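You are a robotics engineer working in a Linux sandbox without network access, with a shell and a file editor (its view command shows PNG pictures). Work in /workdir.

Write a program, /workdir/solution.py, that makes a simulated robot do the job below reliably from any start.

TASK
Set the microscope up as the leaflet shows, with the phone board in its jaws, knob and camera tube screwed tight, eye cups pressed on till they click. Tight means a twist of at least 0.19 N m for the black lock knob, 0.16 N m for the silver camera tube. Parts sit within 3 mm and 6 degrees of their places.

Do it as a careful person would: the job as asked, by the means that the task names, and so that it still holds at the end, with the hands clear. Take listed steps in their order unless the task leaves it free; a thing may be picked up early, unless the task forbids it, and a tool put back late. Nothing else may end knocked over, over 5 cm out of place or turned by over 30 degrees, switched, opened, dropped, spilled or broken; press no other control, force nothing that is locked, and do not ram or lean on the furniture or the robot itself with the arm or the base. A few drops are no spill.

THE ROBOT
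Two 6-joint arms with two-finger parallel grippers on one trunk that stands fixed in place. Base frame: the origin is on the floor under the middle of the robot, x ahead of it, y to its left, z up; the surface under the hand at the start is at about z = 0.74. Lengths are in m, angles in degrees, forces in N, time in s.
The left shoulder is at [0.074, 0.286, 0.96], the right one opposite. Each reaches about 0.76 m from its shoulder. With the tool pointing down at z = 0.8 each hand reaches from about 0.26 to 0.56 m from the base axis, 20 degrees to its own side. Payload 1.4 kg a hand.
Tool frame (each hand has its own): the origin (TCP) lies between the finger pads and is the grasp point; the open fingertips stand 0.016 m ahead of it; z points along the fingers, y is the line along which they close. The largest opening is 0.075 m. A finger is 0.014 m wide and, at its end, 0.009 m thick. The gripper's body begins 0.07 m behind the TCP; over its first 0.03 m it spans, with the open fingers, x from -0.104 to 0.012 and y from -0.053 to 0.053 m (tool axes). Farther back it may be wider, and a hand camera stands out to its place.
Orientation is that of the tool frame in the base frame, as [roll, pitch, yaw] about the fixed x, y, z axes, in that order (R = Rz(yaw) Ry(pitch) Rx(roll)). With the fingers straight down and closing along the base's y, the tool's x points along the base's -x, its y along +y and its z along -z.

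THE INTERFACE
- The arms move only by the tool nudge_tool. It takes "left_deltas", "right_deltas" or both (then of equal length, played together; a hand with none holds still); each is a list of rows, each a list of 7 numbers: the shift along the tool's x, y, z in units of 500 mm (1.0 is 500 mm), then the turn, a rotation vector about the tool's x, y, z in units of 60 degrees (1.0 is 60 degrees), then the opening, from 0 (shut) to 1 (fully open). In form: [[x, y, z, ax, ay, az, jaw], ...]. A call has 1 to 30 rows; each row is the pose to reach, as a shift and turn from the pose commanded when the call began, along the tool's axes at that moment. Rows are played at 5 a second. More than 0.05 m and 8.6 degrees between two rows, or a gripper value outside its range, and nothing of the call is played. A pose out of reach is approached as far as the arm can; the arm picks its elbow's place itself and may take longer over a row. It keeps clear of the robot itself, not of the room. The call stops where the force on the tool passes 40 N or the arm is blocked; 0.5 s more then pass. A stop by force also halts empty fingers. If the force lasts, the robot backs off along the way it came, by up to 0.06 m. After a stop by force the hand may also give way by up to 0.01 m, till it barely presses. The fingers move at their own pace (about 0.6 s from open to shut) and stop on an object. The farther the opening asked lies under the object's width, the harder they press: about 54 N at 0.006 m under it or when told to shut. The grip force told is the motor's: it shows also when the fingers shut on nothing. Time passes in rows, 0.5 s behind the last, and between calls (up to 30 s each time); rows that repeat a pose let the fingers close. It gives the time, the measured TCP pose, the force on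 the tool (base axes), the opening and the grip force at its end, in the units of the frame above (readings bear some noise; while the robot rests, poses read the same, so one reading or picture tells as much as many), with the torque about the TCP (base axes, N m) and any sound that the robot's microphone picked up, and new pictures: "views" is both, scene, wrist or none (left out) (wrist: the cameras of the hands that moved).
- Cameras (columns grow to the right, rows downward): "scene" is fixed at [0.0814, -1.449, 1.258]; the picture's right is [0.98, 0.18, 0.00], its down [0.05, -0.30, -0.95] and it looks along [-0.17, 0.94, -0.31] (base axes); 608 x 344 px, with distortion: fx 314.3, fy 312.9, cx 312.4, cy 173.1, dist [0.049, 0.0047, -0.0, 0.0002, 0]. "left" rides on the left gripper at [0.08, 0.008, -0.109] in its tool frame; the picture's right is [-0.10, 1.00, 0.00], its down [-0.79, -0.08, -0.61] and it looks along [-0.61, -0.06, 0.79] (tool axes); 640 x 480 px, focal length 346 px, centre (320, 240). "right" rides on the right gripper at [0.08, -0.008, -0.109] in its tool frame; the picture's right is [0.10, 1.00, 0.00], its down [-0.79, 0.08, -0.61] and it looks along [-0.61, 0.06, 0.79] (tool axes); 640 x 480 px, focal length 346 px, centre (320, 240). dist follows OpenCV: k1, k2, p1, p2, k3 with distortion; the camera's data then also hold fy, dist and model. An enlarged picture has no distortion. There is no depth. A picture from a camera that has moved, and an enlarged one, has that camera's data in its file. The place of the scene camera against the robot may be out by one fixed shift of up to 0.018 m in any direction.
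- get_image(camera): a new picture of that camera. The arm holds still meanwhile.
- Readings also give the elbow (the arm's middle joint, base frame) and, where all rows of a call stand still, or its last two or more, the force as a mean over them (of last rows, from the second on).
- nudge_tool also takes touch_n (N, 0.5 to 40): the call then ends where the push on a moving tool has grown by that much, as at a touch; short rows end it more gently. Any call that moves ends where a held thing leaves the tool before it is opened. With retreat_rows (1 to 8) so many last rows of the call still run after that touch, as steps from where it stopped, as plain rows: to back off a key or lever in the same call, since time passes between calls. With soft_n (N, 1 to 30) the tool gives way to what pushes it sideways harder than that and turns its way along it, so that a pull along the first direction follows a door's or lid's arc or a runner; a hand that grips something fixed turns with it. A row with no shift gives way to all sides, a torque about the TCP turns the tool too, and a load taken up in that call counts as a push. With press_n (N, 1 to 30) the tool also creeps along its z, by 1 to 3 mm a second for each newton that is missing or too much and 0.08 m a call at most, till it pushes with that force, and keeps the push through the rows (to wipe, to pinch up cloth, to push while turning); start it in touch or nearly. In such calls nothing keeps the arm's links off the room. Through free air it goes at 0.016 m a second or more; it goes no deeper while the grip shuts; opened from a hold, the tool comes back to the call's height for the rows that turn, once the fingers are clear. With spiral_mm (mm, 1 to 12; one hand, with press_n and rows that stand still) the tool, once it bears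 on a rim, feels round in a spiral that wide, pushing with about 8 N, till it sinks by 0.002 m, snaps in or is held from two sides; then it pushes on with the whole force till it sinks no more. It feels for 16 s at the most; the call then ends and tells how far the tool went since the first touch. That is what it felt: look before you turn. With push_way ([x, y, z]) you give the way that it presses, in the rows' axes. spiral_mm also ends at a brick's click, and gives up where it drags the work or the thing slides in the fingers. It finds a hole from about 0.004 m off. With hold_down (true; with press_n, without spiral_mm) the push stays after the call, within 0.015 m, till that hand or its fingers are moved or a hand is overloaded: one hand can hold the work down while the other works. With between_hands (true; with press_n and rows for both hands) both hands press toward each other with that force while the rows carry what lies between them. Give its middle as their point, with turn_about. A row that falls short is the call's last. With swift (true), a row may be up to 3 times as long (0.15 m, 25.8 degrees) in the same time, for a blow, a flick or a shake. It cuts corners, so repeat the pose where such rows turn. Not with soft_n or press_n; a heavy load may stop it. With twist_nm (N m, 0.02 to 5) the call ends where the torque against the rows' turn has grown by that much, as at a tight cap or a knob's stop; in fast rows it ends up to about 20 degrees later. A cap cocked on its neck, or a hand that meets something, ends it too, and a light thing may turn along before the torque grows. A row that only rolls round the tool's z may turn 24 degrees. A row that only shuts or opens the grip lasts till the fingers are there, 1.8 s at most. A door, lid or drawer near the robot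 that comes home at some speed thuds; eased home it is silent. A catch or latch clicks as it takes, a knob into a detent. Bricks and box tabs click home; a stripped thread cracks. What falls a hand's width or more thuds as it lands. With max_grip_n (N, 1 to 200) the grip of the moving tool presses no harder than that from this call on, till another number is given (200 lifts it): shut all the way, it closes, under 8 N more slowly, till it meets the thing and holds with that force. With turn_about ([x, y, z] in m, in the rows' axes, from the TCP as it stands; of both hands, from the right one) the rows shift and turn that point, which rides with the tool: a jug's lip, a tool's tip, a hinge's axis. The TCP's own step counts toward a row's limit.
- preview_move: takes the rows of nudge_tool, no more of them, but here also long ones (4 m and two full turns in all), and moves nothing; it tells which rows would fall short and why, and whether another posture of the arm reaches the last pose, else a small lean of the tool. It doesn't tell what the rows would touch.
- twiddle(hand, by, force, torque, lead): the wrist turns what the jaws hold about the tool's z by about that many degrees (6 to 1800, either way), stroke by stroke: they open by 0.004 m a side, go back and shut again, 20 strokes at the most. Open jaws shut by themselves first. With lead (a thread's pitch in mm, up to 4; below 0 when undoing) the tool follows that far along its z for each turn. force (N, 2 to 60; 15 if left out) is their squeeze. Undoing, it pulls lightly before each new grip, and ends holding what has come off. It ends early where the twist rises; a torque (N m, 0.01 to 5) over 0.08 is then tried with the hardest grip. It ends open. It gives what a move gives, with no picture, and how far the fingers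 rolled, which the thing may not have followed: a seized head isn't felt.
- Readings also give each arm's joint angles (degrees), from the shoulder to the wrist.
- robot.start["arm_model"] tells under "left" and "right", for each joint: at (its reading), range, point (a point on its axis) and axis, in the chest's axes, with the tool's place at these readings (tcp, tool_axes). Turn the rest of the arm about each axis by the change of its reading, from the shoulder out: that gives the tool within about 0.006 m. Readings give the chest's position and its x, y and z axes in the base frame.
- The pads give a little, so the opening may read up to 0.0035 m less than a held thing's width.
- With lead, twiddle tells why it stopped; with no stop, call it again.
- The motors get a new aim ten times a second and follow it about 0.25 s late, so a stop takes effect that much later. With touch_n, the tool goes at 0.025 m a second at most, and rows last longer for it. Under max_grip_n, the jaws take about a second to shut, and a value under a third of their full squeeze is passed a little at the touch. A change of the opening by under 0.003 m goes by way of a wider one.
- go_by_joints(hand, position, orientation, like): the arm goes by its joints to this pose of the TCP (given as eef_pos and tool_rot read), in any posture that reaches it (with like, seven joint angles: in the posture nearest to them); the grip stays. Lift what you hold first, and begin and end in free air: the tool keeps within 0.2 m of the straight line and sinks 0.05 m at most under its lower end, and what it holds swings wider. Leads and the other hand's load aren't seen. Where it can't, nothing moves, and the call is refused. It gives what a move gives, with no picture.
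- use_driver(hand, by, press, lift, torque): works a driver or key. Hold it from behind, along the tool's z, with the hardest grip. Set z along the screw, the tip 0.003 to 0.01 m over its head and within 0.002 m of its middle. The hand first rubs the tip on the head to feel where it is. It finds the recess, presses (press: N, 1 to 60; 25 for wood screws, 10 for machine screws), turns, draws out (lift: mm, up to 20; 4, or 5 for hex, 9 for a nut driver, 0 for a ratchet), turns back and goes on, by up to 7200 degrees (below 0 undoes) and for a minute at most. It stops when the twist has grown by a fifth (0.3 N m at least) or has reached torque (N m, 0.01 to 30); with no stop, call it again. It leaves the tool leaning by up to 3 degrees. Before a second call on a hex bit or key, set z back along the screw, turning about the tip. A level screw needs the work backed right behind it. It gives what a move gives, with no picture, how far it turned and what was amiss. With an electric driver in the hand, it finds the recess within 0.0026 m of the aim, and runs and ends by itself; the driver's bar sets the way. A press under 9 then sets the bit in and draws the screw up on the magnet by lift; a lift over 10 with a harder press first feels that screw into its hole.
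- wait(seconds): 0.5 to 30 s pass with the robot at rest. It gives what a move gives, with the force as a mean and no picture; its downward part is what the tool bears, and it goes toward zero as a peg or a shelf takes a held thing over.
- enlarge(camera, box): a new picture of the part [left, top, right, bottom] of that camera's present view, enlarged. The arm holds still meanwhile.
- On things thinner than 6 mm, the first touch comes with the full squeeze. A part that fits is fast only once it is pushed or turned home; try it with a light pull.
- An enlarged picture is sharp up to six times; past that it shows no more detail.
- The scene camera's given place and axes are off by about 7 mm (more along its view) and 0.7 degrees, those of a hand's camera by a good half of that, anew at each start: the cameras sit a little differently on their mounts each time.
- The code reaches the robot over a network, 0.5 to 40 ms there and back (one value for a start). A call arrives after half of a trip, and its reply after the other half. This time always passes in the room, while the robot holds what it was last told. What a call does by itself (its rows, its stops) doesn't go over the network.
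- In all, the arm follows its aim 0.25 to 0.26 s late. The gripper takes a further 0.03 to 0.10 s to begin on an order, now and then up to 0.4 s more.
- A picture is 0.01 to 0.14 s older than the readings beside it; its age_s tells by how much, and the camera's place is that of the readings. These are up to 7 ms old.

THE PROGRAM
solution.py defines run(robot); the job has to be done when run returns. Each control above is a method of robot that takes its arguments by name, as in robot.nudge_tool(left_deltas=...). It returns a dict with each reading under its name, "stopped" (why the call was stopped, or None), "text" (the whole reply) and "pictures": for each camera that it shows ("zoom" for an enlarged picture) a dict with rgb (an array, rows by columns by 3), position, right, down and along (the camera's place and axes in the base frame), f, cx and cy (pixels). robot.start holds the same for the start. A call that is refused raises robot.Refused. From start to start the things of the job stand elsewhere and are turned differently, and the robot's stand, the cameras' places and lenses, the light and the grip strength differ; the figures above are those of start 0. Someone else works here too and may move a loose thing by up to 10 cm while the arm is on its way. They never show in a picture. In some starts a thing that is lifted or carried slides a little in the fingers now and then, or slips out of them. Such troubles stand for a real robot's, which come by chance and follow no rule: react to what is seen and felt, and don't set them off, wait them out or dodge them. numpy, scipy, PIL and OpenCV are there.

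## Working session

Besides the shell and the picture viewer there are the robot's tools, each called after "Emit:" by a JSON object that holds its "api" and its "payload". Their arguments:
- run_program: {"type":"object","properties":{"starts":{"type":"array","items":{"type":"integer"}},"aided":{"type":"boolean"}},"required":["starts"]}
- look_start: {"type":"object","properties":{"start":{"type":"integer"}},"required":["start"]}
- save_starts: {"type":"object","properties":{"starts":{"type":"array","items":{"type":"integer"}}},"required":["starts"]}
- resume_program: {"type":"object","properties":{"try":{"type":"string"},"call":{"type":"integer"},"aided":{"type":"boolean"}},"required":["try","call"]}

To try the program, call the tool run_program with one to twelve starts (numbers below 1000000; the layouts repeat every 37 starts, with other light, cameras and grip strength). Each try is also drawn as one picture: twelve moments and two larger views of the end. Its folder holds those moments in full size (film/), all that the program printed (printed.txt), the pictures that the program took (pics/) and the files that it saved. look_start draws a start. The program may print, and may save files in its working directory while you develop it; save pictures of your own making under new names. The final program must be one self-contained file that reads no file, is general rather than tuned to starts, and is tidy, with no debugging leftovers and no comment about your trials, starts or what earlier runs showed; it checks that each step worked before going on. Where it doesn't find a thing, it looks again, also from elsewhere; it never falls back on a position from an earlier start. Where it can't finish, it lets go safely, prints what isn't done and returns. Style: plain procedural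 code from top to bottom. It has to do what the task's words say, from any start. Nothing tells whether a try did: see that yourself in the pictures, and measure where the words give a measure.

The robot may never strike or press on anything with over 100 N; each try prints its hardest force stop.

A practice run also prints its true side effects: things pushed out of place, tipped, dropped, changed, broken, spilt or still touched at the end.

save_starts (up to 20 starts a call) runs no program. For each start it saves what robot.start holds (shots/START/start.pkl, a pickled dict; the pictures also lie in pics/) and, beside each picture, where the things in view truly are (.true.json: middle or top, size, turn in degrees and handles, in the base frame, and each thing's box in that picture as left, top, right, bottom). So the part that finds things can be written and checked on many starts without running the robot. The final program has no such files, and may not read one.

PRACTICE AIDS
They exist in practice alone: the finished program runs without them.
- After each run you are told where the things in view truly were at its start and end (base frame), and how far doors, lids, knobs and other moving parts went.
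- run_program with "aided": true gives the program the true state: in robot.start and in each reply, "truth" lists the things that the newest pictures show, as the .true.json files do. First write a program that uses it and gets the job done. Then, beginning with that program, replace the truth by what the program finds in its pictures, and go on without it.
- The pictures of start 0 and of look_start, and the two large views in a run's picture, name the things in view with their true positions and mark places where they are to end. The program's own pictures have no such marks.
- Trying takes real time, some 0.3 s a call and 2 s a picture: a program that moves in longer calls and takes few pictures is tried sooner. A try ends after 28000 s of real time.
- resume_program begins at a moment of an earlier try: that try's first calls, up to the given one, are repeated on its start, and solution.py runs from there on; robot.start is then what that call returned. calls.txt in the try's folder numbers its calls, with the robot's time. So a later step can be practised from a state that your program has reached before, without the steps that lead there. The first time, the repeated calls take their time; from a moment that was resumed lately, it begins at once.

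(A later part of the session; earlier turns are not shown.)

```bash
cd /workdir; sed -n 250,482p src/70_plan.py
```

```text
                        held=(thing["on"] in HANDS) & (grasp == len(grasps) - 1))


def over_table(tools, widths):
    """Whether the hand clears the table at these tool poses."""
    centres, radii = hand_balls(0)
    spread = np.r_[np.ones(len(finger_points()[0])), np.zeros(len(radii) - len(finger_points()[0]))] * np.sign(centres[0, :, 1])
    lowest = tools[:, 2, :3] @ centres[0].T + np.outer(tools[:, 2, 1] * widths / 2, spread) - radii
    return lowest.min(1) + tools[:, 2, 3] > TABLE + 0.0015


def skewed_links(world, thing, grasps, widths, count=40000):
    """Ways to take a thing that lies awkwardly: the fingers come a little aside or askew, and square it as they shut."""
    shape, at, rng = thing["shape"], place_of(world, thing), np.random.default_rng(0)
    squares = likenesses(thing["kind"])[:, None] @ grasps
    spot, grasp = rng.choice(np.argwhere((at @ squares)[..., 2, 2] < -0.5), count).T
    skews = rng.uniform(-1, 1, (3, count)) * rng.uniform(0.3, 1, (3, count))
    aside, lean, spin = skews * np.array([5, 6, 6] if thing["sunk"] else [5, 28, 35])[:, None]
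    tools = at @ squares[spot, grasp] @ mm(aside, 0, 8) @ turn("x", lean) @ turn("z", spin) @ mm(z=-8)
    free = over_table(tools, widths[grasp] + 0.008)
    links = np.concatenate([np.zeros(0, LINK)] + within_reach(world, thing, grasp=grasp[free], tool=tools[free], width=widths[grasp[free]],
                                                              price=3 + 3 * (skews[:, free] ** 2).sum(0), skewed=True))
    links = links[rng.permutation(len(links))[:5000]]
    tools, margin = inverse(at) @ links["tool"], rng.uniform(3, 6, len(links))
    x, y, z = np.moveaxis(apply(inverse(tools), shape["skin"]), -1, 0) / MM
    between = (z < 19) & (x < 9) & (x > np.interp(z, *np.array(FINGER_STEPS)[::-1, :2].T) - 3)
    low, high = y.min(1, initial=0, where=between), y.max(1, initial=0, where=between)
    tools = tools @ mm(y=(low + high) / 2)
    links["tool"], links["opening"] = at @ tools, np.maximum((high - low) * MM, links["width"]) + 2 * margin * MM
    links["price"] += 6 / margin
    return links[(links["opening"] <= OPENING) & (own_room(shape, tools, links["opening"], (0, 0.015)) > 0.0025)]


def room_prices(world, thing, hand, stops, links):
    """Prices for how tight it is for the hand to come to these links' poses, to grip or let go, and to leave.

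    What is still ahead needs room to spare, since the thing will not lie just as planned."""
    outs = np.array([stops[k]["way"] * (stops[k]["travel"] + 0.02) for k in links["stop"]])
    twists = np.array([stops[k]["twist"] for k in links["stop"]])
    tools, widths, wide, lenience = links["tool"], links["width"], links["opening"], 0.002 * links["held"] + 0.0005 * (links["stop"] == 0)
    moves = [(tools, wide, 0.0015), (tools, widths - 0.0015, 0.0012), (pose(None, outs) @ tools, widths, 0.005),
             (tools @ shift(z=-BACK_OFF), wide, 0.005)]
    if twists.any():
        seats = np.array([stops[k]["at"] for k in links["stop"]])
        moves.append((seats @ turn("z", -twists) @ inverse(seats) @ tools, wide, 0.0015))
    prices, narrow = np.zeros(len(links)), np.zeros(len(links), bool)
    for poses, openings, least in moves:
        some = np.flatnonzero(prices < NEVER)
        if len(some):
            q = reading_for(world, hand, poses[some])
            room = room_at(world, hand, q, openings[some], thing, far=0.012) + lenience[some]
            prices[some] += np.where((room > least) & (slack_of(q) > 2 - 600 * lenience[some]), 0.002 / np.maximum(room, 0.001) - 1 / 6, NEVER)
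            narrow[some] |= (room < least + 0.001) | (slack_of(q) < 4.5)
    return np.maximum(prices, 0) + 4 * narrow * (lenience == 0)


def room_round(world, thing, points):
    """How far points are from all things on the bench but this one."""
    room = np.full(points.shape[:-1], 0.15)
    for other in present(world):
        if other is not thing and other["on"] not in HANDS:
            room = np.minimum(room, solid_distance(other["shape"], apply(inverse(place_of(world, other)), points.reshape(-1, 3))).reshape(room.shape))
    return room


def unease(places):
    """How awkward places are for the arms: near the trunk, or far from both shoulders."""
    reach = np.minimum(*(norm(places[..., :2] - shoulder_of(hand)[:2, 3]) for hand in HANDS))
    return np.maximum(0.33 - places[..., 0], 0) + np.maximum(reach - 0.44, 0)


def free_spots(world, thing, count):
    """Roomy and handy places on the table, and some on the tray."""
    spots = np.stack(np.meshgrid(np.arange(0.26, 0.62, 0.015), np.arange(world["right end"], 0.48, 0.015), [TABLE + 0.003]), -1).reshape(-1, 3)
    spots = spots[table_room(world, spots) > min(thing["shape"]["radius"], 0.045) + 0.025]
    radius, room, chosen = thing["shape"]["radius"], room_round(world, thing, spots), []
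    worth = np.where(room > 0.5 * radius + 0.012, np.minimum(room, radius + 0.05) - 0.4 * unease(spots), -np.inf)
    while len(chosen) < count and worth.max() > -1:
        chosen.append([*spots[worth.argmax(), :2], TABLE])
        worth[norm(spots - chosen[-1]) < 0.08] = -np.inf
    on_tray = [(x, y, 21) for x in (-50, 50) for y in (-42, 44)] if radius < 0.055 else [(0, -40, 21), (0, 40, 21)]
    return chosen + [spot for tray in present(world, "tray") for spot in apply(tray["at"], np.array(on_tray) * MM)]


def resting_stations(world, thing, count=7):
    """Where a thing can be set down to take it anew: on free table, on the tray or in one of its holes."""
    kind, shape, stops = thing["kind"], thing["shape"], []
    spins, spots = turn("z", np.arange(0, 360 / KINDS[kind][1], 30)), free_spots(world, thing, count)
    for rest, firmness in zip(*rest_poses(kind)):
        if spots and (kind in TOP_HEAVY or rest[2, 2] > 0.999):
            poses = (pose(None, spots)[:, None] @ spins @ rest).reshape(-1, 4, 4)
            room = room_round(world, thing, apply(shift(z=0.007) @ poses, shape["skin"][:80])).min(1)
            stops += [station(at, toll=2 + 10 / (firmness + 2) + 0.5 * (at[2, 3] - rest[2, 3] > TABLE + 0.01)) for at in poses[room > 0.005]]
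    for tray in present(world, "tray"):
        for kinds, at, _, foot in TRAY_HOLES:
            seat = tray["at"] @ mm(*at, foot + 5)
            if kind in kinds and kind == "lamp" and room_round(world, thing, apply(seat, [[0, 0, 0.04], [0, 0, 0.06]])).min() > 0.025:
                stops += [station(seat @ turn("z", spin), tray, (16 - foot) * MM, toll=4.5) for spin in (0, 90, 180, 270)]
    for stop, before in itertools.product(stops, thing["left at"]):
        stop["toll"] += 4 * (norm(stop["at"][:3, 3] - before[:3, 3]) < 0.03 and angle_of(inverse(before) @ stop["at"]) < 20)
    return stops


def without_parts(world, *kept):
    """The world as it would be if the loose parts, but for these, were not there."""
    return dict(world, things=[t for t in world["things"] if t["fitted"] or t["kind"] not in GRIPS or any(t is k for k in kept)])


def least_prices(links, holds, at_stops, at_holds, tolls, grip_prices):
    """Spreads prices from stations to holds and from holds to stations; tolls are due on the way through either."""
    for _ in range(5):
        np.minimum.at(at_holds, holds, (at_stops + tolls)[links["stop"]] + links["price"])
        np.minimum.at(at_stops, links["stop"], (at_holds + grip_prices)[holds] + links["price"])
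    return at_stops, at_holds


def cheapest_chain(world, thing, stops, ends, links, grip_prices, pushy):
    """The cheapest chain of stations and holds that leads to one of the stations 1 to ends.

    Only links that may matter are checked for room. Gives the links that are left, those of the chain and its price."""
    held, prices, batch = thing["on"] in HANDS, np.tile(grip_prices, 2), 60
    tolls = np.array([stop["toll"] * (k > ends) for k, stop in enumerate(stops)])
    while True:
        k, holds = links["stop"], links["hand"] * len(grip_prices) + links["grasp"]
        from_stops, from_holds, to_stops, to_holds = (np.full(n, NEVER) for n in (len(stops), len(prices)) * 2)
        from_stops[0], from_holds[holds[links["held"]]], to_stops[1:1 + ends] = NEVER * held, 0, 0
        least_prices(links, holds, from_stops, from_holds, tolls, prices)
        least_prices(links, holds, to_stops, to_holds, tolls, prices)
        taking, leaving = from_stops[k] + to_holds[holds], from_holds[holds] + to_stops[k]
        totals = links["price"] + tolls[k] + prices[holds] + np.minimum(taking, leaving)
        order = np.argsort(totals)[:(totals < NEVER).sum()]
        starts = order[links["held"][order] if held else k[order] == 0]
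        if not len(starts):
            return links, None, NEVER
        chain = np.r_[starts[0], np.flatnonzero(totals < totals[starts[0]] + 1e-6)]
        if links["sure"][chain].all():
            return links, links[chain], totals[starts[0]]
        unsure, batch = order[~links["sure"][order]], min(2 * batch, 1000)
        unsure = np.r_[unsure[k[unsure] <= ends][:batch], unsure[k[unsure] > ends][:batch // 2]]
        for h, hand in enumerate(HANDS):
            if len(some := unsure[links["hand"][unsure] == h]):
                extra = room_prices(world, thing, hand, stops, links[some])
                if pushy and (extra >= NEVER).any():
                    extra[extra >= NEVER] = 8 + room_prices(without_parts(world), thing, hand, stops, links[some[extra >= NEVER]])
                links["price"][some] += extra
        links["sure"][unsure] = True
        links = links[links["price"] < NEVER]


def next_move(world, thing, goals, pushy=False):
    """What to do next to bring a thing to one of the goals: hand, station, tool pose and so on, or None.

    Stops on the way, and then skewed grips, are thought of only if there is no good way without them.
    A pushy plan takes it that loose parts can be moved out of its way."""
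    grasps, widths, grip_prices = grasps_of(thing["kind"])
    held = thing["on"] in HANDS
    if held:
        grasps, widths, grip_prices = np.vstack([grasps, inverse(thing["at"])[None]]), np.r_[widths, thing["width"]], np.r_[grip_prices, 0]
    stops, links = [station(place_of(world, thing), travel=thing["sunk"])] + goals, np.zeros(0, LINK)
    for stage, good_enough in enumerate((5, 17, NEVER)):
        first = len(stops) * stage
        if stage == 1:
            stops += resting_stations(world, thing)
        if stage < 2:
            links = np.concatenate([links, *links_at(world, thing, stops, max(first, held), grasps, widths)])
        elif not held:
            links = np.concatenate([links, skewed_links(world, thing, grasps, widths)])
        links = links[~links["held"] | (links["hand"] == (thing["on"] == "right"))]
        links, chain, price = cheapest_chain(world, thing, stops, len(goals), links, grip_prices, pushy)
        if price < good_enough + 9 * pushy and chain is not None:
            link = chain[0]
            squares = stops[link["stop"]]["at"] @ likenesses(thing["kind"]) @ grasps[link["grasp"]]
            return {"hand": HANDS[link["hand"]], "station": stops[link["stop"]], "price": price, "chain": chain, "stops": stops,
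                    "square": squares[angle_of(inverse(link["tool"]) @ squares).argmin()],
                    **{name: link[name] for name in ("tool", "width", "opening", "skewed")}}
    return None


def best_shove(world, thing, count=12000):
    """A hand, a tool pose and a shift with which the shut fingers push a thing to a better place; or None."""
    shape, at, rng = thing["shape"], place_of(world, thing), world["dice"]
    points, centre = apply(at, shape["skin"][:120]), apply(at, shape["centre"])
    ways = (turn("z", np.arange(0, 360, 15.0))[:, None, :3, 0] * np.array([[0.025], [0.045], [0.07]])).reshape(-1, 3)
    paths = shift(*np.moveaxis(ways[:, None] * np.linspace(0, 1, 5)[:, None], -1, 0))
    room = room_round(world, thing, apply(paths, points + 0.004 * UP))
    gain = np.minimum(room[:, -1], 0.045).mean(1) - 0.5 * unease(centre + ways) + rng.normal(0, 0.003, len(ways))
    room = room.min(2)
    free = (room.min(1) > np.minimum(room[:, 0], 0.002) - 0.002) & (centre[1] + ways[:, 1] > min(centre[1], world["right end"])) & \
        (table_room(world, centre + ways) > min(table_room(world, centre), 0.05)) & (centre[0] + ways[:, 0] > min(centre[0] - 0.003, 0.28))
    for way in ways[free][np.argsort(-gain[free])[:12]]:
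        rotations = turn("z", rng.uniform(0, 360, count)) @ turn("y", 180 - rng.uniform(0, 45, count)) @ turn("z", rng.uniform(0, 360, count))
        touched = points[rng.integers(len(points), size=count)]
        height = np.maximum(touched[:, 2] - 0.005, points[:, 2].min() + 0.005)
        tips = np.c_[touched[:, :2] - np.outer(rng.uniform(0.009, 0.02, count), unit(way)[:2]), np.minimum(height, points[:, 2].min() + 0.02)]
        tools = pose(None, tips) @ rotations @ mm(z=-14)
        tools = tools[over_table(tools, 0)]
        tools = tools[np.any([(slack_of(q := reading_for(world, hand, tools)) > 3) & (trunk_room(hand, q, 0.0) > 0) for hand in HANDS], 0)][:2500]
        if not len(tools):
            continue
        gap, bite, above = (own_room(shape, inverse(at) @ pose(None, step) @ tools, 0, [0]) for step in (0 * way, 0.01 * unit(way), 0.012 * UP))
        tools = tools[(gap > 0.003) & (above > 0.003) & (bite < -0.002)]
        off_centre = np.abs(np.cross(apply(tools, [0, 0, 0.012]) - centre, unit(way))[:, 2])
        options = []
        for hand in HANDS if len(tools) else ():
            prices = 100 * off_centre
            for step, least in ((0 * way, 0.002), (0.04 * UP, 0.008), (0.5 * way, 0.001), (way, 0.001), (way + 0.04 * UP, 0.005)):
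                if len(some := np.flatnonzero(prices < NEVER)):
                    poses = pose(None, step) @ tools[some]
                    blocked = room_at(world, hand, reading_for(world, hand, poses), 0.0, thing, far=0.01) < least
                    prices[some] += posture_price(world, hand, poses, 0, 3) / 4 + NEVER * (blocked | (slack_of(reading_for(world, hand, poses)) < 3))
            options.append((prices.min(), hand, tools[prices.argmin()]))
        if options and (best := min(options, key=lambda option: option[0]))[0] < NEVER:
            return *best[1:], way
    return None


def bearing(hand, place):
    way = place - shoulder_of(hand)[:3, 3]
    return np.degrees(np.arctan2(way[1], way[0]))


def viewpoints(world, hand, target, distance, azimuth=None, tilt=20.0, roll=0.0):
    """Postures that show a point above the fingers in the hand's picture, the nearest to the wish first."""
    mount = mount_of(world, hand)
    azimuth = bearing(hand, target) if azimuth is None else azimuth
    far, around, lean, spin = (v.ravel() for v in np.meshgrid([1, 0.88, 0.76, 1.15], np.arange(-60, 61, 20.0),
                                                              np.arange(-10, 66, 5.0), [-40, -20, 0, 20, 40]))
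    cameras = pose(None, target) @ turn("z", azimuth + around) @ \
        turn("y", 180 - lean) @ turn("z", 90 + roll + spin) @ shift(z=-distance * far) @ turn("x", -20)
    q = reading_for(world, hand, cameras @ inverse(mount))
    price = 8 * np.abs(1 - far) + np.abs(around) / 40 + np.abs(lean - tilt) / 20 + np.abs(spin) / 40
    q = q[np.argsort(price)]
    return q[slack_of(q) > 3][:120]
```

```bash
cd /workdir; cat src/80_move.py; cat dev/harness.py
```

```text
# ----------------------------------------------------------------------------------------------
# Moving: rows are worked out in joint space, with the joints' friction and sag made up for
# ----------------------------------------------------------------------------------------------

SOFTNESS = np.array([0.75, 0.75, 0.75, 5.2, 5.4, 5.7])  # degrees that each joint yields to a N m


class Trouble(Exception):
    """A step did not go as it should."""


def hear(world, reply):
    world["clicked"] |= any(sound in str(reply.get("heard")) for sound in ("snap", "click"))
    for hand in HANDS:
        note_joints(world, hand, joints_for(hand, tool_read(reply, hand)))
        world[hand].update(width=reply[hand + "_width"], torque=np.array(reply[hand + "_wrist_torque"]))
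    return reply


def sag_of(world, hand, q):
    """By how many degrees the load in the hand pulls the joints down."""
    return SOFTNESS * (weight_torques(hand, q, world[hand]["load"]) - weight_torques(hand, q)) + world[hand]["droop"]


def lag_of(world, hand, q):
    """By how many degrees the joints trail their aims; their friction grows with the weight that they bear."""
    torques = np.abs(weight_torques(hand, q, world[hand]["load"]))
    return world[hand]["lag"] + np.array([0, 0.09, 0.1, 0, 0, 0]) * torques


def play(world, hand, aims, **options):
    """Sends the arm through these joint aims, one to a row; gives the last reply."""
    arm = world[hand]
    aims = np.vstack([arm["aim"], np.clip(np.vstack([*aims]), JOINT_LOW - [40, 0, 20, 0, 12, 0], JOINT_HIGH + [40, 0, 0, 0, 12, 0])])
    steps = inverse(forward(hand, aims[:-1])) @ forward(hand, aims[1:])
    pieces = np.int32(np.maximum(norm(steps[:, :3, 3]) / 0.046, angle_of(steps) / 8.2)) + 1
    aims = np.vstack([np.linspace(a, b, n + 1)[1:] for a, b, n in zip(aims, aims[1:], pieces)])
    while len(aims):
        steps = inverse(forward(hand, arm["aim"])) @ forward(hand, aims[:30])
        count = max(1, int(np.cumprod(angle_of(steps) < 150).sum()))
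        rows = np.c_[steps[:, :3, 3] / 0.5, Rotation.from_matrix(steps[:, :3, :3]).as_rotvec(degrees=True) / 60,
                     np.full(len(steps), arm["jaw"])]
        reply = hear(world, world["robot"].nudge_tool(**{hand + "_deltas": rows[:count].tolist()}, **options))
        if reply["stopped"] or "robot's body" in reply["text"]:
            for each in HANDS:
                world[each].update(aim=world[each]["read"] - sag_of(world, each, world[each]["read"]), adrift=True)
            if thing := held_by(world, hand):
                still_held(world, thing)
            break
        arm["aim"], aims = aims[count - 1], aims[count:]
    return reply


def jump(world, hand, q):
    """An absolute move to a posture near by. It sets the arm's aim anew, which is not known after a stop."""
    arm = world[hand]
    aim = q - sag_of(world, hand, q)
    tool = forward(hand, aim)
    try:
        hear(world, world["robot"].go_by_joints(
            hand=hand, position=tool[:3, 3].tolist(), like=np.insert(aim, 2, 0).tolist(),
            orientation=Rotation.from_matrix(tool[:3, :3]).as_euler("xyz", degrees=True).tolist()))
        arm.update(aim=aim, adrift=False)
    except world["robot"].Refused:
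        pass


def set_jaws(world, hand, width, **options):
    world[hand]["jaw"] = float(np.clip(width / OPENING, 0, 1))
    return play(world, hand, [world[hand]["aim"]] * 4, **options)


def travel(world, hand, goal):
    """Goes through free air to a posture, once the other arm is out of the way."""
    arm, other = world[hand], HANDS[hand == "left"]
    if goal is not PARK and np.abs(world[other]["read"] - PARK).max() > 5:
        travel(world, other, PARK)
        world[other]["adrift"] = True
    for attempt in range(3):
        rows = find_route(world, hand, goal)
        if rows is None:
            break
        if arm["adrift"] and len(rows):
            skipped = min(3 * attempt, len(rows) - 1)
            jump(world, hand, rows[skipped] if skipped else arm["read"])
            rows = rows[skipped:]
        rows = np.vstack([arm["read"], rows])
        if len(rows) > 3:
            rows = np.vstack([rows[0], 0.65 * rows[0] + 0.35 * rows[1], rows[1:-1], 0.35 * rows[-2] + 0.65 * rows[-1], rows[-1]])
        ahead = np.diff(rows, axis=0)
        aims = rows[1:] + lag_of(world, hand, goal) * np.clip(ahead / 0.1, -1, 1) * 0.7 - [sag_of(world, hand, q) for q in rows[1:]]
        if len(aims):
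            play(world, hand, aims)
        if not arm["adrift"]:
            learn_droop(arm, goal, 1)
            if np.abs(arm["read"] - goal).max() < 3:
                return
        arm["adrift"] = True
    arm["failures"].append(goal)
    raise Trouble("the arm found no free way")


def run_up(lag, aim, way):
    """Rows that back the joints off and bring them to their aim at a steady pace, which friction upsets least."""
    pace = np.array([0.2, 0.5, 0.5, 0.5, 0.5, 0.5])
    return [aim - way * back for back in [2 * lag + 3.2 * pace] * 2 + [2 * pace, pace, 0]]


def learn_lag(arm, goal, way):
    """After a move through free air: joints that fell short of their goal trail more than was thought."""
    if arm["load"][0] < 0.15:
        arm["lag"] += 0.12 * np.clip(way * (goal - arm["read"]), -0.5, 0.5)
    learn_droop(arm, goal, np.abs(way))


def learn_droop(arm, goal, moved):
    """With a heavy load, what these joints missed their goal by is mostly its doing."""
    mass = arm["load"][0]
    arm["droop"] = np.clip(arm["droop"] + min(mass, 0.5) * moved * (arm["read"] - goal), -4 * mass, 4 * mass)


def leaning_readings(world, hand, tools):
    """The joint readings for tool poses; where the wrist cannot bend far enough, the tool leans about its tip."""
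    for _ in range(12):
        q = reading_for(world, hand, tools)
        excess = np.maximum(q[:, 3] - JOINT_HIGH[3] + 1, 0)
        if excess.max() < 0.3:
            break
        axis = link_frames(hand, q[-1])[3][:3, 1]
        tools = pose(turn(axis, -0.3 * np.minimum(excess, 10))[:, :3, :3] @ tools[:, :3, :3], tools[:, :3, 3])
    return q


def follow(world, hand, tools, from_afar=False, **options):
    """Takes the tool truly through these poses, a row to each after the first."""
    arm, q = world[hand], leaning_readings(world, hand, tools)
    ways = np.sign(np.diff(q, axis=0)) * (np.ptp(q, axis=0) > 0.12)
    sag, lag = sag_of(world, hand, q[-1]), lag_of(world, hand, q[-1])
    lead = [q[0] + ways[0] * lag - sag]
    if from_afar:
        ways = np.where(ways == 0, 1, ways)
        lead = run_up(lag, q[0] + ways[0] * lag - sag, ways[0])
    lead = list(rows_between(hand, arm["aim"], lead[0], 0.02, 5)) + lead[1:]
    reply = play(world, hand, lead + list(q[1:] + ways * lag - sag), **options)
    if from_afar and not arm["load"][0] and not arm["adrift"]:
        learn_lag(arm, q[-1], ways[-1])
    return reply


def glide(world, hand, start, end, pace=0.006, from_afar=False, **options):
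    """A straight move of the tool at so many metres a row, which slows down at its end."""
    twist = to_twist(inverse(start) @ end)
    step = 1 / max(norm(twist[:3]) / pace, np.degrees(norm(twist[3:])) / 3, 1)
    slow = min(step, 0.55 / (np.ptp(reading_for(world, hand, np.array([start, end])), axis=0).max() + 1e-6))
    parts = np.r_[np.linspace(0, 1 - 2 * slow, int(1 / step) + 2), 1 - slow, 1] if slow < 0.25 else np.linspace(0, 1, int(1 / slow) + 2)
    return follow(world, hand, np.array([start @ from_twist(twist * part) for part in parts]), from_afar, **options)


def trim(world, hand, tool):
    """Moves the joints that are farthest from where they should be for this pose."""
    arm = world[hand]
    off = reading_for(world, hand, tool) - arm["read"]
    aim = arm["read"] + (off + np.sign(off) * lag_of(world, hand, arm["read"])) * (np.abs(off) > 0.2) - sag_of(world, hand, arm["read"])
    play(world, hand, [aim - 0.6 * off, aim])


def press(world, hand, touching, point, force):
    """From this posture, in which the tool or its load touches something, presses on a point with a force (N)."""
    torques = np.r_[force, np.cross(point, force)] @ joint_motions(hand, touching)[0]
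    aim = touching + SOFTNESS * torques + np.clip(torques / 0.3, -1, 1) * lag_of(world, hand, touching)
    play(world, hand, np.linspace(world[hand]["aim"], aim - sag_of(world, hand, touching), 4)[1:])


def withdraw(world, hand, way, pace=0.008):
    """A straight move from where the tool stands by this shift in the base frame."""
    tool = tool_of(world, hand)
    return glide(world, hand, tool, pose(None, way) @ tool, pace)


def line_up(world, hand, tool, corners, way, play_left):
    """Sets the other joints so that the shoulder alone will bring these points of the tool to their places.

    Gives the shoulder's reading for that and by how much the points will then miss across the way."""
    arm = world[hand]
    goal = reading_for(world, hand, tool)
    points = apply(tool, corners)
    motions = np.radians(joint_motions(hand, goal)[0])
    slopes = motions[:3] + np.cross(motions[3:].T, points[:, None]).transpose(0, 2, 1)
    centre = slopes.mean(0)
    sides = np.where(np.linalg.solve(motions, np.r_[-way, 0, 0, 0]) < 0, -1.0, 1.0)
    for attempt in range(6):
        off = arm["read"] - goal
        off[1] = 0
        off[1] = -(way @ centre @ off) / (way @ centre[:, 1])
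        misses = slopes @ off
        miss = norm(misses - np.outer(misses @ way, way)).max()
        allowed = play_left * (1 + attempt / 6)
        if (miss < allowed and np.abs(off[3:]).max() < 0.8) or attempt == 5:
            return goal[1] + off[1], miss
        swing = norm(np.moveaxis(slopes - centre, 2, 0)).max(1) * np.abs(off)
        redo = np.r_[[False] * 3, ((swing > 0.5 * allowed) | (np.abs(off) > 0.6))[3:]]
        wrist = off[3:] * ~redo[3:]
        wanted = goal + np.r_[-np.linalg.solve(centre[:, :3], centre[:, 3:] @ wrist), wrist]
        redo[[0, 2]] = np.abs(arm["read"] - wanted)[[0, 2]] * norm(centre.T)[[0, 2]] > 0.35 * allowed
        redo[0] |= not redo.any()
        lag = lag_of(world, hand, goal)
        aim = np.where(redo, wanted + sides * lag, arm["read"]) - sag_of(world, hand, goal)
        play(world, hand, run_up(lag, aim, sides * redo))
        learn_lag(arm, wanted, sides * redo)


def take_view(world, hand):
    arm = world[hand]
    reply = play(world, hand, [arm["aim"]] * 2, views="wrist")
    return dict(make_view(reply["pictures"][hand], camera_of(world, hand)), hand=hand, width=arm["width"], q=arm["read"])


def view_from(world, hand, postures):
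    """A list with a picture from the first of these postures that the arm gets to; it is empty if there is none."""
    if len(postures):
        postures = postures[room_at(world, hand, postures, world[hand]["width"], carried=carried_points(world, hand)) > 0.03]
    for q in postures[:2]:
        try:
            travel(world, hand, q)
            return [take_view(world, hand)]
        except Trouble:
            continue
    return []


def view_of(world, hand, target, *wish):
    return view_from(world, hand, viewpoints(world, hand, target, *wish))
"""dev harness: execs src, logs to log.txt, saves states. CONFIG comes from solution.py"""
import sys, traceback, copy
sys.path.insert(0,'/workdir/dev')
import lib
from lib import *
G=lib.__dict__
class Wrap:
    def __init__(s,r,n=0): s.r=r; s.n=n; s.start=r.start; s.Refused=r.Refused; s.last=None; s.truth={}; s.rec=[]
    def __getattr__(s,k):
        f=getattr(s.r,k)
        def g(**kw):
            s.n+=1
            try: r=f(**kw)
            except s.r.Refused as e: say('REFUSED',k,str(e)[:200]); raise
            s.last=r
            for t in r.get('truth') or []: s.truth[t['name'],len([1 for u in r['truth'][:r['truth'].index(t)] if u['name']==t['name']])]=t
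            if r.get('stopped'): say('STOPPED',r['stopped'][:90])
            far=[l for l in r['text'].split('\n') if 'out of reach' in l]
            if far: say('SHORT',far[0][40:200])
            snd=[l for l in r['text'].split('\n') if 'sound' in l.lower() or 'heard' in l.lower()]
            if snd: say('SOUND',snd)
            return r
        return g
R=None; T0=time.time()
def say(*a):
    with open('log.txt','a') as f: print(f"[{R.n if R else 0} {time.time()-T0:.0f}s]",*a,file=f)
def f1(v,k=1): return ' '.join(f'{x*k:.1f}' for x in np.ravel(v))
def f2(v,k=1): return ' '.join(f'{x*k:.2f}' for x in np.ravel(v))
def tw(t): return f1(t[:3],1e3)+' | '+f1(np.degrees(t[3:]))
def strip(w):
    w=dict(w); w['robot']=None; return w
def dump(w,name): pickle.dump((R.n if R else 0,strip(w)),open(name+'.pkl','wb'))
def load(path,robot=None):
    if os.path.basename(path)[0]=='v':
        import show
        v,w=show.load_view(path.split('/')[-2],os.path.basename(path)[1:-4]); n=v['n']
        study(w,v,[t for t in w['things'] if t['on'] and not t['fitted']])
    else: n,w=pickle.load(open(path,'rb'))
    w['robot']=robot; w.setdefault('clicked',False); w.setdefault('leads',[]); [(t.setdefault('score',1),t.setdefault('shoves',0),t.setdefault('left at',[])) for t in w['things']]; w.setdefault('dice',np.random.default_rng(0))
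    for t in w['things']: t['shape']=shape_of(t['kind'])
    if 'edge' not in w:
        w['edge']=(min(apply(place_of(w,t),t['shape']['points'])[:,0].min() for t in present(w))-.008,0); w['right end']=min(middle_of(w,t)[1] for t in present(w))-.01
    for h in HANDS:
        w[h]['adrift']=w[h]['adrift'] or np.abs(w[h]['read']-PARK).max()<5
        if np.ndim(w[h]['load'])==0: w[h].update(load=(w[h]['load'],0,0,0),droop=np.zeros(6))
    return n,w
def wrap(name,after=None,before=None):
    f=G[name]
    def g(*a,**k):
        if before: before(*a,**k)
        r=f(*a,**k)
        if after: after(r,*a,**k)
        return r
    G[name]=g
def truth_err(w,t):
    T=[u for u in (R.last.get('truth') or []) if NAME.get(u['name'])==t['kind']]
    if not T: return ''
    d=min((middle_of(w,t)-u['centre'] for u in T),key=norm)
    return ' err '+f1(d,1e3)
def hooks():
    def b_study(w,v,first=(),others=True):
        if others and 'n' not in v:
            v['n']=R.n; ww=strip(w); ww['things']=None
            pickle.dump((dict(v,tones=None),copy.deepcopy([dict(t,shape=None,on=(t['on']['slot'] if isinstance(t['on'],dict) else t['on'])) for t in w['things']]),ww),open(f'v{R.n}.pkl','wb'))
    def a_study(fits,w,v,first=(),others=True):
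        if not others and not len(first)==1 or 'n' not in v: return
        by={t['slot']:t for t in w['things']}
        say(' look',' ; '.join((by[s]['kind']+(' None' if f is None else f" {f['fit']:.2f}/{f['surprise']:.1f}"+(f" [{tw(f['moved'])}]{truth_err(w,by[s])}" if by[s] in first and (not by[s]['fitted'] and by[s]['kind']!='base') else truth_err(w,by[s]) if by[s]['kind']=='base' else ''))) for s,f in fits.items() if by[s] in first))
    wrap('study',a_study,b_study)
    def a_play(r,w,h,aims,**o):
        R.rec.append((R.n,h,np.array(aims),w[h]['read'],w[h]['load'],r[h+'_force'],r[h+'_wrist_torque'],w[h]['width']))
        if np.abs(w[h]['read']-aims[-1]).max()>6 and not r['stopped']: say('FAR',f1(aims[-1]-w[h]['read']),r['stopped'])
    wrap('play',a_play)
    wrap('match',lambda r,v,sc,i,*a:i==0 and 'n' not in v and len(sc)>20 and 'paints' not in v and say(' grip',r and (f2(r['fit']),'slid',f1(r['slid']))))
    wrap('height_over',lambda r,*a:say(' h',f1(r,1e3)))
    wrap('line_up',lambda r,w,h,*a:say(' line_up miss',f2(r[1],1e3)))
    def a_follow(r,w,h,tools,*a,**k):
        if len(tools)>5 and angle_of(inverse(tools[0])@tools[4])>25 and not r['stopped']: return
        say(' follow',f1(norm(tools[-1][:3,3]-tools[0][:3,3]),1e3),'off(world)',f1(tool_of(w,h)[:3,3]-tools[-1][:3,3],1e3),'ang',f1(angle_of(inverse(tools[-1])@tool_of(w,h))),'F',f1(r[h+'_force']))
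    wrap('follow',a_follow)
    wrap('trim',lambda r,w,h,t:say(' trim',f1(tool_of(w,h)[:3,3]-t[:3,3],1e3)))
    wrap('next_move',lambda r,w,t,g,*a,**k:say('MOVE',t['kind'],r and (r['hand'],round(r['price'],2),'goal' if any(r['station'] is x for x in g) else f1(r['station']['at'][:2,3],1e3)+' rest %d'%angle_between(r['station']['at'][:3,2],UP),'tilt',round(float(angle_between(r['tool'][:3,2],-UP))),f1(reading_for(w,r['hand'],r['tool'])))))
    wrap('set_jaws',lambda r,w,h,*a,**k:sys._getframe(2).f_code.co_name!='screw_home' and say(' jaws',f1(w[h]['width'],1e3),f1(r[h+'_gripper_force'])))
    wrap('settle',lambda r,w,t,*a:say('FOUND',t['kind'],f1(middle_of(w,t),1e3),'tilt',round(float(angle_between(t['at'][:3,2],UP)))))
    wrap('twist_on',lambda r,*a:say(' twist',f2(r)))
    wrap('best_stroke',lambda r,w,*a:say('STROKE',r[0],len(r[1]),'tilt',round(float(angle_between(r[1][0][:3,2],-UP)))))
    wrap('put_aside',None,lambda w,t,*a:say('PUT ASIDE',t['kind'])); wrap('best_shove',lambda r,w,t:say('SHOVE',t['kind'],r and (r[0],f1(r[2],1e3)))); wrap('change_seats',lambda r,*a:say('SWAP',r)); wrap('release',None,lambda *a:say('RELEASE'))
    wrap('guesses_for',lambda r,w,v,k,reg,care:care>1 and say(' guesses',k,care,len(v),' '.join(f'{s:.2f}{"*" if g is None else ""}/{angle_between(f[:3,2],UP):.0f}' for s,g,f in sorted(r,key=lambda g:-g[0])[:5])))
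    wrap('find_again',None,lambda w,t:say('FIND AGAIN',t['kind']))
    def b_search(w,views,kinds,*a,**k):
        if kinds is PARTS or len(kinds)==1 and kinds[0] in PARTS: pickle.dump(([{k:v[k] for k in('rgb','camera','f','centre','size','hand','width','q')} for v in views],strip(w)),open(f'search{R.n}.pkl','wb'))
    wrap('search',None,b_search)
    G['print']=lambda *a:say('PRINT',*a)
def main(robot,state=None,first=0,last=99,extra=None,skip=()):
    global R
    R=Wrap(robot); hooks()
    try:
        if state: R.n,w=load(state,R)
        else:
            w=new_world(R)
            try: G['survey'](w)
            except Trouble as e: say('FAILED survey',e); print('FAILED survey',e); w['floor']=TABLE; [t.update(lost=False,at=shift(2,2,0)) for t in w['things'] if t['lost'] and t['kind'] in PARTS]
            dump(w,'s0'); say('STATE s0 missing',[t['kind'] for t in w['things'] if t['lost']])
        for i,step in list(enumerate(STEPS))[first:last]:
            if i in skip: continue
            need={'board':'jaw','arm':'sleeve','knob':'arm'}.get(step[0],step[1])
            if need!='base' and not all(t['fitted'] for t in w['things'] if t['kind']==need): continue
            try: G['do_step'](w,*step); dump(w,f's{i+1}'); say(f'STATE s{i+1} after',step[0])
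            except Exception as e:
                dump(w,f'f{i}'); say('FAILED',step[0],repr(e) if isinstance(e,Trouble) else traceback.format_exc()); print('FAILED',step[0],repr(e)[:80])
                w['floor']=TABLE
                for t in w['things']:
                    if t['lost'] and t['kind']==step[0]: t.update(lost=False,on=None,at=shift(2,2,0))
                try: G['set_free'](w)
                except Exception: say(traceback.format_exc())
                dump(w,f's{i+1}'); say(f'STATE s{i+1} after failed',step[0])
        try: [G['travel'](w,h,PARK) for h in HANDS]
        except Trouble: pass
        if extra: extra(w)
    except Exception:
        say(traceback.format_exc()); print(traceback.format_exc()[-120:])
    pickle.dump(R.rec,open('rec.pkl','wb')); pickle.dump(R.truth,open('truth.pkl','wb'))
```

```bash
cd /workdir; cat dev/sim.py dev/why.py dev/top.py; cat src/30_parts.py | sed -n 1,118p | cut -c1-220
```

```text
"""sim.py STATE.. : kinematic dry run of all steps (no pictures, no physics)"""
import sys; sys.path.insert(0,'/workdir/dev')
from harness import *
import harness
def install(seed=0,verbose=False):
    rng=np.random.default_rng(seed); S={'rows':0,'calls':0,'log':[],'want':0.,'strokes':0,'picks':0}
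    G['SOFTNESS']=np.zeros(6); G['lag_of']=lambda w,h,q:np.zeros(6); G['learn_lag']=lambda *a:None; G['learn_droop']=lambda *a:None
    def note(*a):
        S['log'].append(' '.join(map(str,a)))
        if verbose: print(*a,flush=True)
    def play(w,h,aims,**o):
        aims=np.vstack([*aims]); S['rows']+=len(aims); S['calls']+=1
        if (aims<JOINT_LOW-[50,0,20,0,15,0]).any() or (aims>JOINT_HIGH+[50,0,0,0,15,0]).any(): note('LIMIT',sys._getframe(2).f_code.co_name,f1(aims[slack_of(aims).argmin()]))
        w[h]['aim']=w[h]['read']=aims[-1]
        w[h]['width']=max(w[h]['jaw']*OPENING,S['want'] if w[h]['jaw']==0 else 0)
        return {'stopped':None}
    def jump(w,h,q): w[h].update(aim=q,read=q,adrift=False)
    G['play']=play; G['jump']=jump; G['press']=lambda w,*a:w.update(clicked=True)
    G['take_view']=lambda w,h:None
    def jiggle(w,t,a,b): 
        m=pose(None,middle_of(w,t)); t['at']=m@shift(*rng.normal(0,a*MM,2))@turn('z',rng.normal(0,b))@inverse(m)@t['at']
    def look_at(w,h,*things):
        for t in things:
            if not t['on']: jiggle(w,t,.7,1)
        return {'fit':1,'surprise':0,'length':100}
    G['look_at']=look_at
    def check_grip(w,t,*o,fresh=False):
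        if fresh: t['at']=mm(rng.normal(0,.8),0,rng.normal(0,.8))@turn('y',rng.normal(0,1))@t['at']
        return True
    G['check_grip']=check_grip
    def rr(w,t,h,tool,opening): S['want']=GRIPS[t['kind']][0][1]*MM if t['kind'] in THREADS else S['want']
    wrap('reach_round',None,rr)
    def pp(w,t,m):
        S['want']=m['width']
        if m['skewed']: note('skew',f1(angle_of(inverse(m['square'])@m['tool'])))
    wrap('pick_up',None,pp)
    def a_set(r,w,t,*a):
        t['at']=shift(z=floor_at(w,t['at'][None,:3,3])[0]-apply(t['at'],t['shape']['points'])[:,2].min())@t['at']
    wrap('set_down',a_set)
    def twist_on(w,h,r,seat): S['strokes']+=1; return float(S['strokes']%3==0 or sys._getframe(1).f_code.co_name=='tighten')
    G['twist_on']=twist_on
    def fa(w,t):
        if np.allclose(t['at'],np.eye(4)): raise Trouble('no way: unknown')
        t['lost']=False; jiggle(w,t,2,15)
    G['find_again']=fa
    def a_move(r,w,t,g,*a,**k):
        if verbose: sys.stdout.write(' '.join(map(str,(' MOVE',t['kind'],r and (r['hand'],round(float(r['price']),1),'goal' if any(r['station'] is x for x in g) else f1(r['station']['at'][:2,3],1e3),'tilt',round(float(angle_between(r['tool'][:3,2],-UP))),'rest',round(float(angle_between(r['station']['at'][:3,2],UP)))),f'{time.time()-S["t"]:.1f}s\n'))).replace("'",''))
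    wrap('next_move',a_move,lambda *a,**k:S.update(t=time.time()))
    wrap('pick_up',lambda *a:S.update(picks=S['picks']+1))
    wrap('shove',lambda r,w,t:note('SHOVE' if r else 'noshove',t['kind'],f1(middle_of(w,t)[:2],1e3))); wrap('change_seats',lambda r,*a:r and note('SWAP')); wrap('release',None,lambda *a:note('RELEASE'))
    wrap('put_aside',None,lambda w,t,*a:note('ASIDE',t['kind']))
    wrap('best_stroke',lambda r,w,t,*a:len(r[1])<20 and note('stroke',len(r[1]),'t%d'%angle_between(r[1][0][:3,2],-UP)))
    import builtins
    G['print']=lambda *a:note(str(a[0])[14:34])
    return S
def dry(w,S,steps=range(99),keep=None):
    out=[]
    for i,step in enumerate(STEPS):
        n=S['picks']; S['log'].clear(); t0=time.time()
        if keep and steps==range(99): dump(w,f'/workdir/tmp/{keep}_{i}')
        if i in steps:
            try: G['do_step'](w,*step)
            except Trouble as e: S['log'].append('FAILED'); dump(w,f'/workdir/tmp/{keep}_f{i}')
        for t in [t for t in w['things'] if t['kind']==step[0] and not t['fitted']]:
            host,seat=free_seats(w,*step[:3])[0]
            if step[0] in THREADS: seat=seat@mm(z=-THREADS[step[0]][1])
            put_thing(w,t,seat,spread_of(.1,.1,.1,.1),host); t['fitted']=True
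            for h in HANDS: w[h].update(read=PARK,aim=PARK,load=NO_LOAD,jaw=1.,width=OPENING)
        extra=S['picks']-n-1-(step[0] in PAIRS); dt=time.time()-t0
        if i in steps and (extra or S['log'] or dt>8): out.append(f"{step[0]}{'+%d'%extra if extra>0 else ''}{' %.0fs'%dt if dt>8 else ''}{' '+str(list(dict.fromkeys(S['log']))) if S['log'] else ''}".replace("'",''))
    return out
if __name__=='__main__':
    a=sys.argv[1:]; v=a[0]=='-v'; a=a[v:]; steps=range(99)
    if a[0].startswith('-s'): steps=eval('['+a[0][2:]+']'); a=a[1:]
    S=install(int(os.environ.get('SEED',0)),v)
    for run in a:
        w=load(f'/workdir/tmp/w{run}.pkl' if run.isdigit() else f'/workdir/runs/{run}/s0.pkl' if '.' not in run else run)[1]; t0=time.time(); S['rows']=S['calls']=0
        for h in HANDS: w[h]['aim']=w[h]['read']
        out=dry(w,S,steps,keep='dry'+run.split('start')[-1] if '.' not in run else None)
        print(run.split('start')[-1],f"{time.time()-t0:.0f}s rows {S['rows']} calls {S['calls']}:",'; '.join(out),flush=True)
"""why.py STATE STEP : why is there no move"""
import sys; sys.path.insert(0,'/workdir/dev')
from harness import *
from collections import Counter
def blockers(w,thing,hand,stops,L):
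    outs=np.array([stops[k]['way']*(stops[k]['travel']+.02) for k in L['stop']]); c=Counter()
    wide=L['opening']
    bad={}
    for name,P,least in (('at',L['tool'],.0015),('out',pose(None,outs)@L['tool'],.005),('back',L['tool']@shift(z=-BACK_OFF),.005)):
        q=reading_for(w,hand,P); bad['lim']=bad.get('lim',False)|(slack_of(q)<2); bad['trunk']=bad.get('trunk',False)|(3*trunk_room(hand,q,wide)<least)
        C,r=arm_balls(frames_at(w,hand,q),wide); bad['table']=bad.get('table',False)|((C[...,2]-TABLE-r).min(1)<least)
        for t in present(w):
            if t is not thing: bad[t['kind']]=bad.get(t['kind'],False)|((solid_distance(t['shape'],apply(inverse(place_of(w,t)),C))-r).min(1)<least)
    return Counter('+'.join(k for k in bad if bad[k][i]) or 'ok' for i in range(len(L))).most_common(40)
def why(w,step):
    kind=step[0]; goals=seat_stations(w,kind,free_seats(w,*step[:3]),step[3]*MM)
    for thing in [t for t in w['things'] if t['kind']==kind and not t['fitted']]:
        print(kind,f1(middle_of(w,thing),1e3),'tilt',f1(angle_between(place_of(w,thing)[:3,2],UP)),'yaw',f1(heading(place_of(w,thing))),'base',f1(present(w,'base')[0]['at'][:2,3],1e3),f1(heading(present(w,'base')[0]['at'])))
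        g,wd,gp=grasps_of(kind); stops=[station(place_of(w,thing),travel=thing['sunk'])]+goals
        L=np.concatenate(links_at(w,thing,stops,0,g,wd)+[skewed_links(w,thing,g,wd)])
        for s in range(len(stops)):
            for h,hand in enumerate(HANDS):
                l=L[(L['stop']==s)&(L['hand']==h)]
                if len(l):
                    b=blockers(w,thing,hand,stops,l); b=sorted(b,key=lambda x:(x[0]!='ok',x[0].count('+'),-x[1]))[:6]
                    print('  stop',s,hand,len(l),' '.join(f'{k}:{v}' for k,v in b))
if __name__=='__main__':
    for a in sys.argv[1:]:
        s,i=a.split(':'); w=load(f'/workdir/tmp/dry{s}_{i}.pkl' if '/' not in s else s)[1]; why(w,STEPS[int(i.strip('f'))])
"""top.py S:STEP:x,y .. : plan view of a world round a place (x up, y left), 50 mm grid"""
import sys; sys.path.insert(0,'/workdir/dev')
from harness import *
def plan(w,c,half=.13,n=300):
    im=np.full((n,n,3),255,np.uint8); P=lambda p:np.int32(np.stack([(c[1]-p[...,1]),(c[0]-p[...,0])],-1)/half*n/2+n/2)
    for g in np.arange(-.7,.9,.05):
        cv2.line(im,P(np.array([g,-1])),P(np.array([g,1])),(235,235,235)); cv2.line(im,P(np.array([-1,g])),P(np.array([1,g])),(235,235,235))
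    cv2.line(im,P(np.array([.167,-.47])),P(np.array([.167,.47])),(0,0,255))
    F=[]
    for t in present(w):
        at=place_of(w,t); pts=apply(at,t['shape']['points'])
        for f,p,nn in zip(t['shape']['faces'],t['shape']['paints'],t['shape']['normals']@at[:3,:3].T):
            if nn[2]>.05: F.append((pts[f][:,2].mean()+1e-4*(PALETTE[p].sum()<150),P(pts[f]),tuple(map(int,np.clip(PALETTE[p][::-1]*(.6+.4*nn[2])+20,0,235)))))
    for z,p,col in sorted(F,key=lambda f:f[0]): cv2.fillConvexPoly(im,p,col)
    cv2.rectangle(im,(0,0),(n-1,n-1),0); return im
if __name__=='__main__':
    ims=[]
    for a in sys.argv[1:]:
        s,i,c=a.split(':'); w=load(f'/workdir/tmp/dry{s}_{i}.pkl' if '/' not in s else s)[1]; ims.append((a,plan(w,eval(c))))
    tile(ims,4,flip=False)


FINGER = ((-64, -75, 20), (-45.8, -57.5, 19.7), (-10.1, -29.4, 6.6), (4.4, -17.5, 4.6), (16.3, -4.4, 2.7))
LAMP_HEAD = mm(0, -29.2, 67.2) @ turn("x", 127.5)
BODY_HEAD = mm(0, -41.2, 117.7) @ turn("x", 25)


def extrude(profile, low, high, paint, at):
    """A profile in x and z, drawn out along y."""
    middle = np.mean(profile, 0)
    rings = [[(*middle, -high)] * len(profile), [(*p, -high) for p in profile],
             [(*p, -low) for p in profile], [(*middle, -low)] * len(profile)]
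    return loft(rings, paint, at @ turn("x", 90))


def base_pieces():
    pieces = [block(95, 103.5, 0, 20, "blue", bevel=1.8, corner=14),
              collar(23.1, 20.1, 7.7, 20, 66, 2.5, 2.3, "blue", mm(0, 71.5))]
    for s in (1, -1):
        pieces.append(collar(10.6, 10.6, 4.2, 20, 38, 1.9, 2.2, "black", mm(s * 72, 33.5)))
        for t in (1, -1):
            pieces.append(block(1.85, 5, 20, 24.2, "black", mm(s * 57.45, -33.5 + t * 23.6)))
            pieces.append(block(6.85, 1.85, 20, 24.2, "black", mm(s * 52.45, -33.5 + t * 30.45)))
    return pieces


def plate_pieces():
    return [block(55, 28, 0, 10, "white", corner=2.5, steps=2)] + [patch(4.3, 4.3, 10, "hole", mm(x)) for x in (42, -42)]


def jaw_pieces():
    stop = [(18.5, 18), (23, 18), (23, 23.3), (20.9, 23.3), (18.5, 21)]
    return [block(4, 4, 0, 9.8, "silver", mm(-2.6), bevel=0.8), block(10, 23, 9, 18, "brown"),
            filling(extrude([(-10, 18), (4, 18), (4, 23.4), (0.5, 27), (-10, 27)], -23, 23, "brown", mm()),
                    block(7, 23, 18, 27, "brown", mm(-3))),
            extrude(stop, -10, -4, "brown", turn("z", 90)), extrude(stop, 4, 10, "brown", turn("z", -90))]


def board_pieces():
    return [block(34.5, 18, 0, 1, "green", corner=1.2, steps=1), block(14.8, 17.2, 1, 4, "beige", mm(-7)),
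            block(7, 10, 1, 3, "black", mm(19, 4))]


def lamp_pieces():
    return [block(6, 6, 0, 18, "silver", bevel=1), block(9, 9, 17, 45.2, "black", bevel=1.4, corner=1.41, steps=1),
            drum(3.5, 45, 66.5, "silver", sides=8), drum(3.5, 0, 18, "silver", mm(z=66.5) @ turn("x", 53), sides=8),
            lathe([(0, -19.7), (5, -19.7), (8, -14.7), (8, 0), (0, 0)], "black", LAMP_HEAD, 20)]


def column_pieces():
    return [prism([(0, 0, 0), (12.7, 9.7, 0), (15, 12, 2.3), (15, 12, 143.8), (12.7, 9.7, 146), (0, 0, 146)], "silver"),
            drum(4, 146, 154, "steel", sides=16)]


def sleeve_pieces():
    return [collar(23, 20, 7.5, 0, 48, 2.4, 2.2, "black")]


def arm_pieces():
    ring = [(27.5, 0), (35, 0), (35, 19.7), (30.5, 19.7), (27.5, 16.7), (27.5, 0)]
    pieces = [collar(23.1, 20.1, 7.7, 0, 50, 2.5, 2.3, "blue"), lathe(ring, "blue", mm(0, -105), 36),
              block(15, 27, 0, 18.6, "blue", mm(0, -47))]
    for s in (1, -1):
        pieces.append(drum(15.6, 23, 37.2, "black", mm(z=28) @ turn("y", 90 * s), bevel=1, sides=20))
        pieces.append(block(2.6, 5, 18.6, 29.5, "blue", mm(s * 11.2, -58)))
    return pieces


def knob_pieces():
    return [drum(18.3, 0.5, 17.5, "black")]


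def body_pieces():
    head = BODY_HEAD
    pieces = [drum(27, 0, 46, "black", bevel=1.5, sides=36),
              prism([(0, 0, 44), (28, 37, 44), (28, 37, 84.4), (23.4, 32.4, 89), (0, 0, 89)], "yellow", mm(0, 3), corner=10.3),
              block(8, 8, 44.8, 53, "yellow", mm(0, 44)), block(46, 15.8, -40.7, -23.5, "yellow", head, corner=15.2),
              drum(12.3, 89, 95.5, "yellow", mm(0, 20)), drum(12.3, 95.5, 97.5, "silver", mm(0, 20)),
              patch(9, 9, 97.5, "black", mm(0, 20), sides=24)]
    for s in (1, -1):
        pieces.append(lathe([(12, -23.5), (15.1, -23.5), (15.1, 0), (13.7, 0), (12, -2), (12, -23.5)],
                            ["steel"] * 4 + ["black"], head @ mm(s * 30)))
        pieces.append(patch(4, 22.2, 28, "blue", mm(0, 3.5, 61.1) @ turn("y", 90 * s)))
    return pieces


def tube_pieces():
    return [lathe([(11.9, 0), (16.9, 0), (16.9, 34), (13.7, 34), (11.9, 31.8), (11.9, 0)], "silver")]


def camera_pieces():
    return [drum(11.5, 0, 21, "silver", bevel=1.5), drum(21, 20, 56, "red", bevel=2.5), patch(14, 14, 56, "glass", sides=28)]


def eyepiece_pieces():
    barrel = [(0, 22), (15, 22), (15, 29.3), (15, 32.7), (15, 45.5), (12, 45.5), (12, 50.7), (10.7, 52), (0, 52)]
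    return [drum(11.5, 0, 23, "silver", bevel=2), lathe(barrel, ["black"] * 2 + ["white"] + ["black"] * 4 + ["glass"])]


def cup_pieces():
    return [lathe([(12.3, 0), (17, 0), (17, 15), (14.8, 15), (12.3, 12.5), (12.3, 0)], "rubber")]


def finger_pieces(width):
    """The two fingers at this opening, in the tool's frame."""
    pieces = []
    for s in (1, -1):
        rings = []
        for z, back, thick in FINGER:
            inner = width / MM / 2 + 0.0377 * (12.5 - z)
            ring = [(6.2, inner + thick, z), (back, inner + thick, z), (back, inner, z), (6.2, inner, z)]
            rings.append([(x, s * y, z) for x, y, z in ring[::s]])
        pieces.append(loft([[np.mean(rings[0], 0)] * 4] + rings + [[np.mean(rings[-1], 0)] * 4], "hand"))
    return pieces


def palm_pieces():
    return [block(58, 60, -100, -60, "hand", mm(-46)), drum(32, -200, -100, "hand", mm(-44), sides=8)]
```

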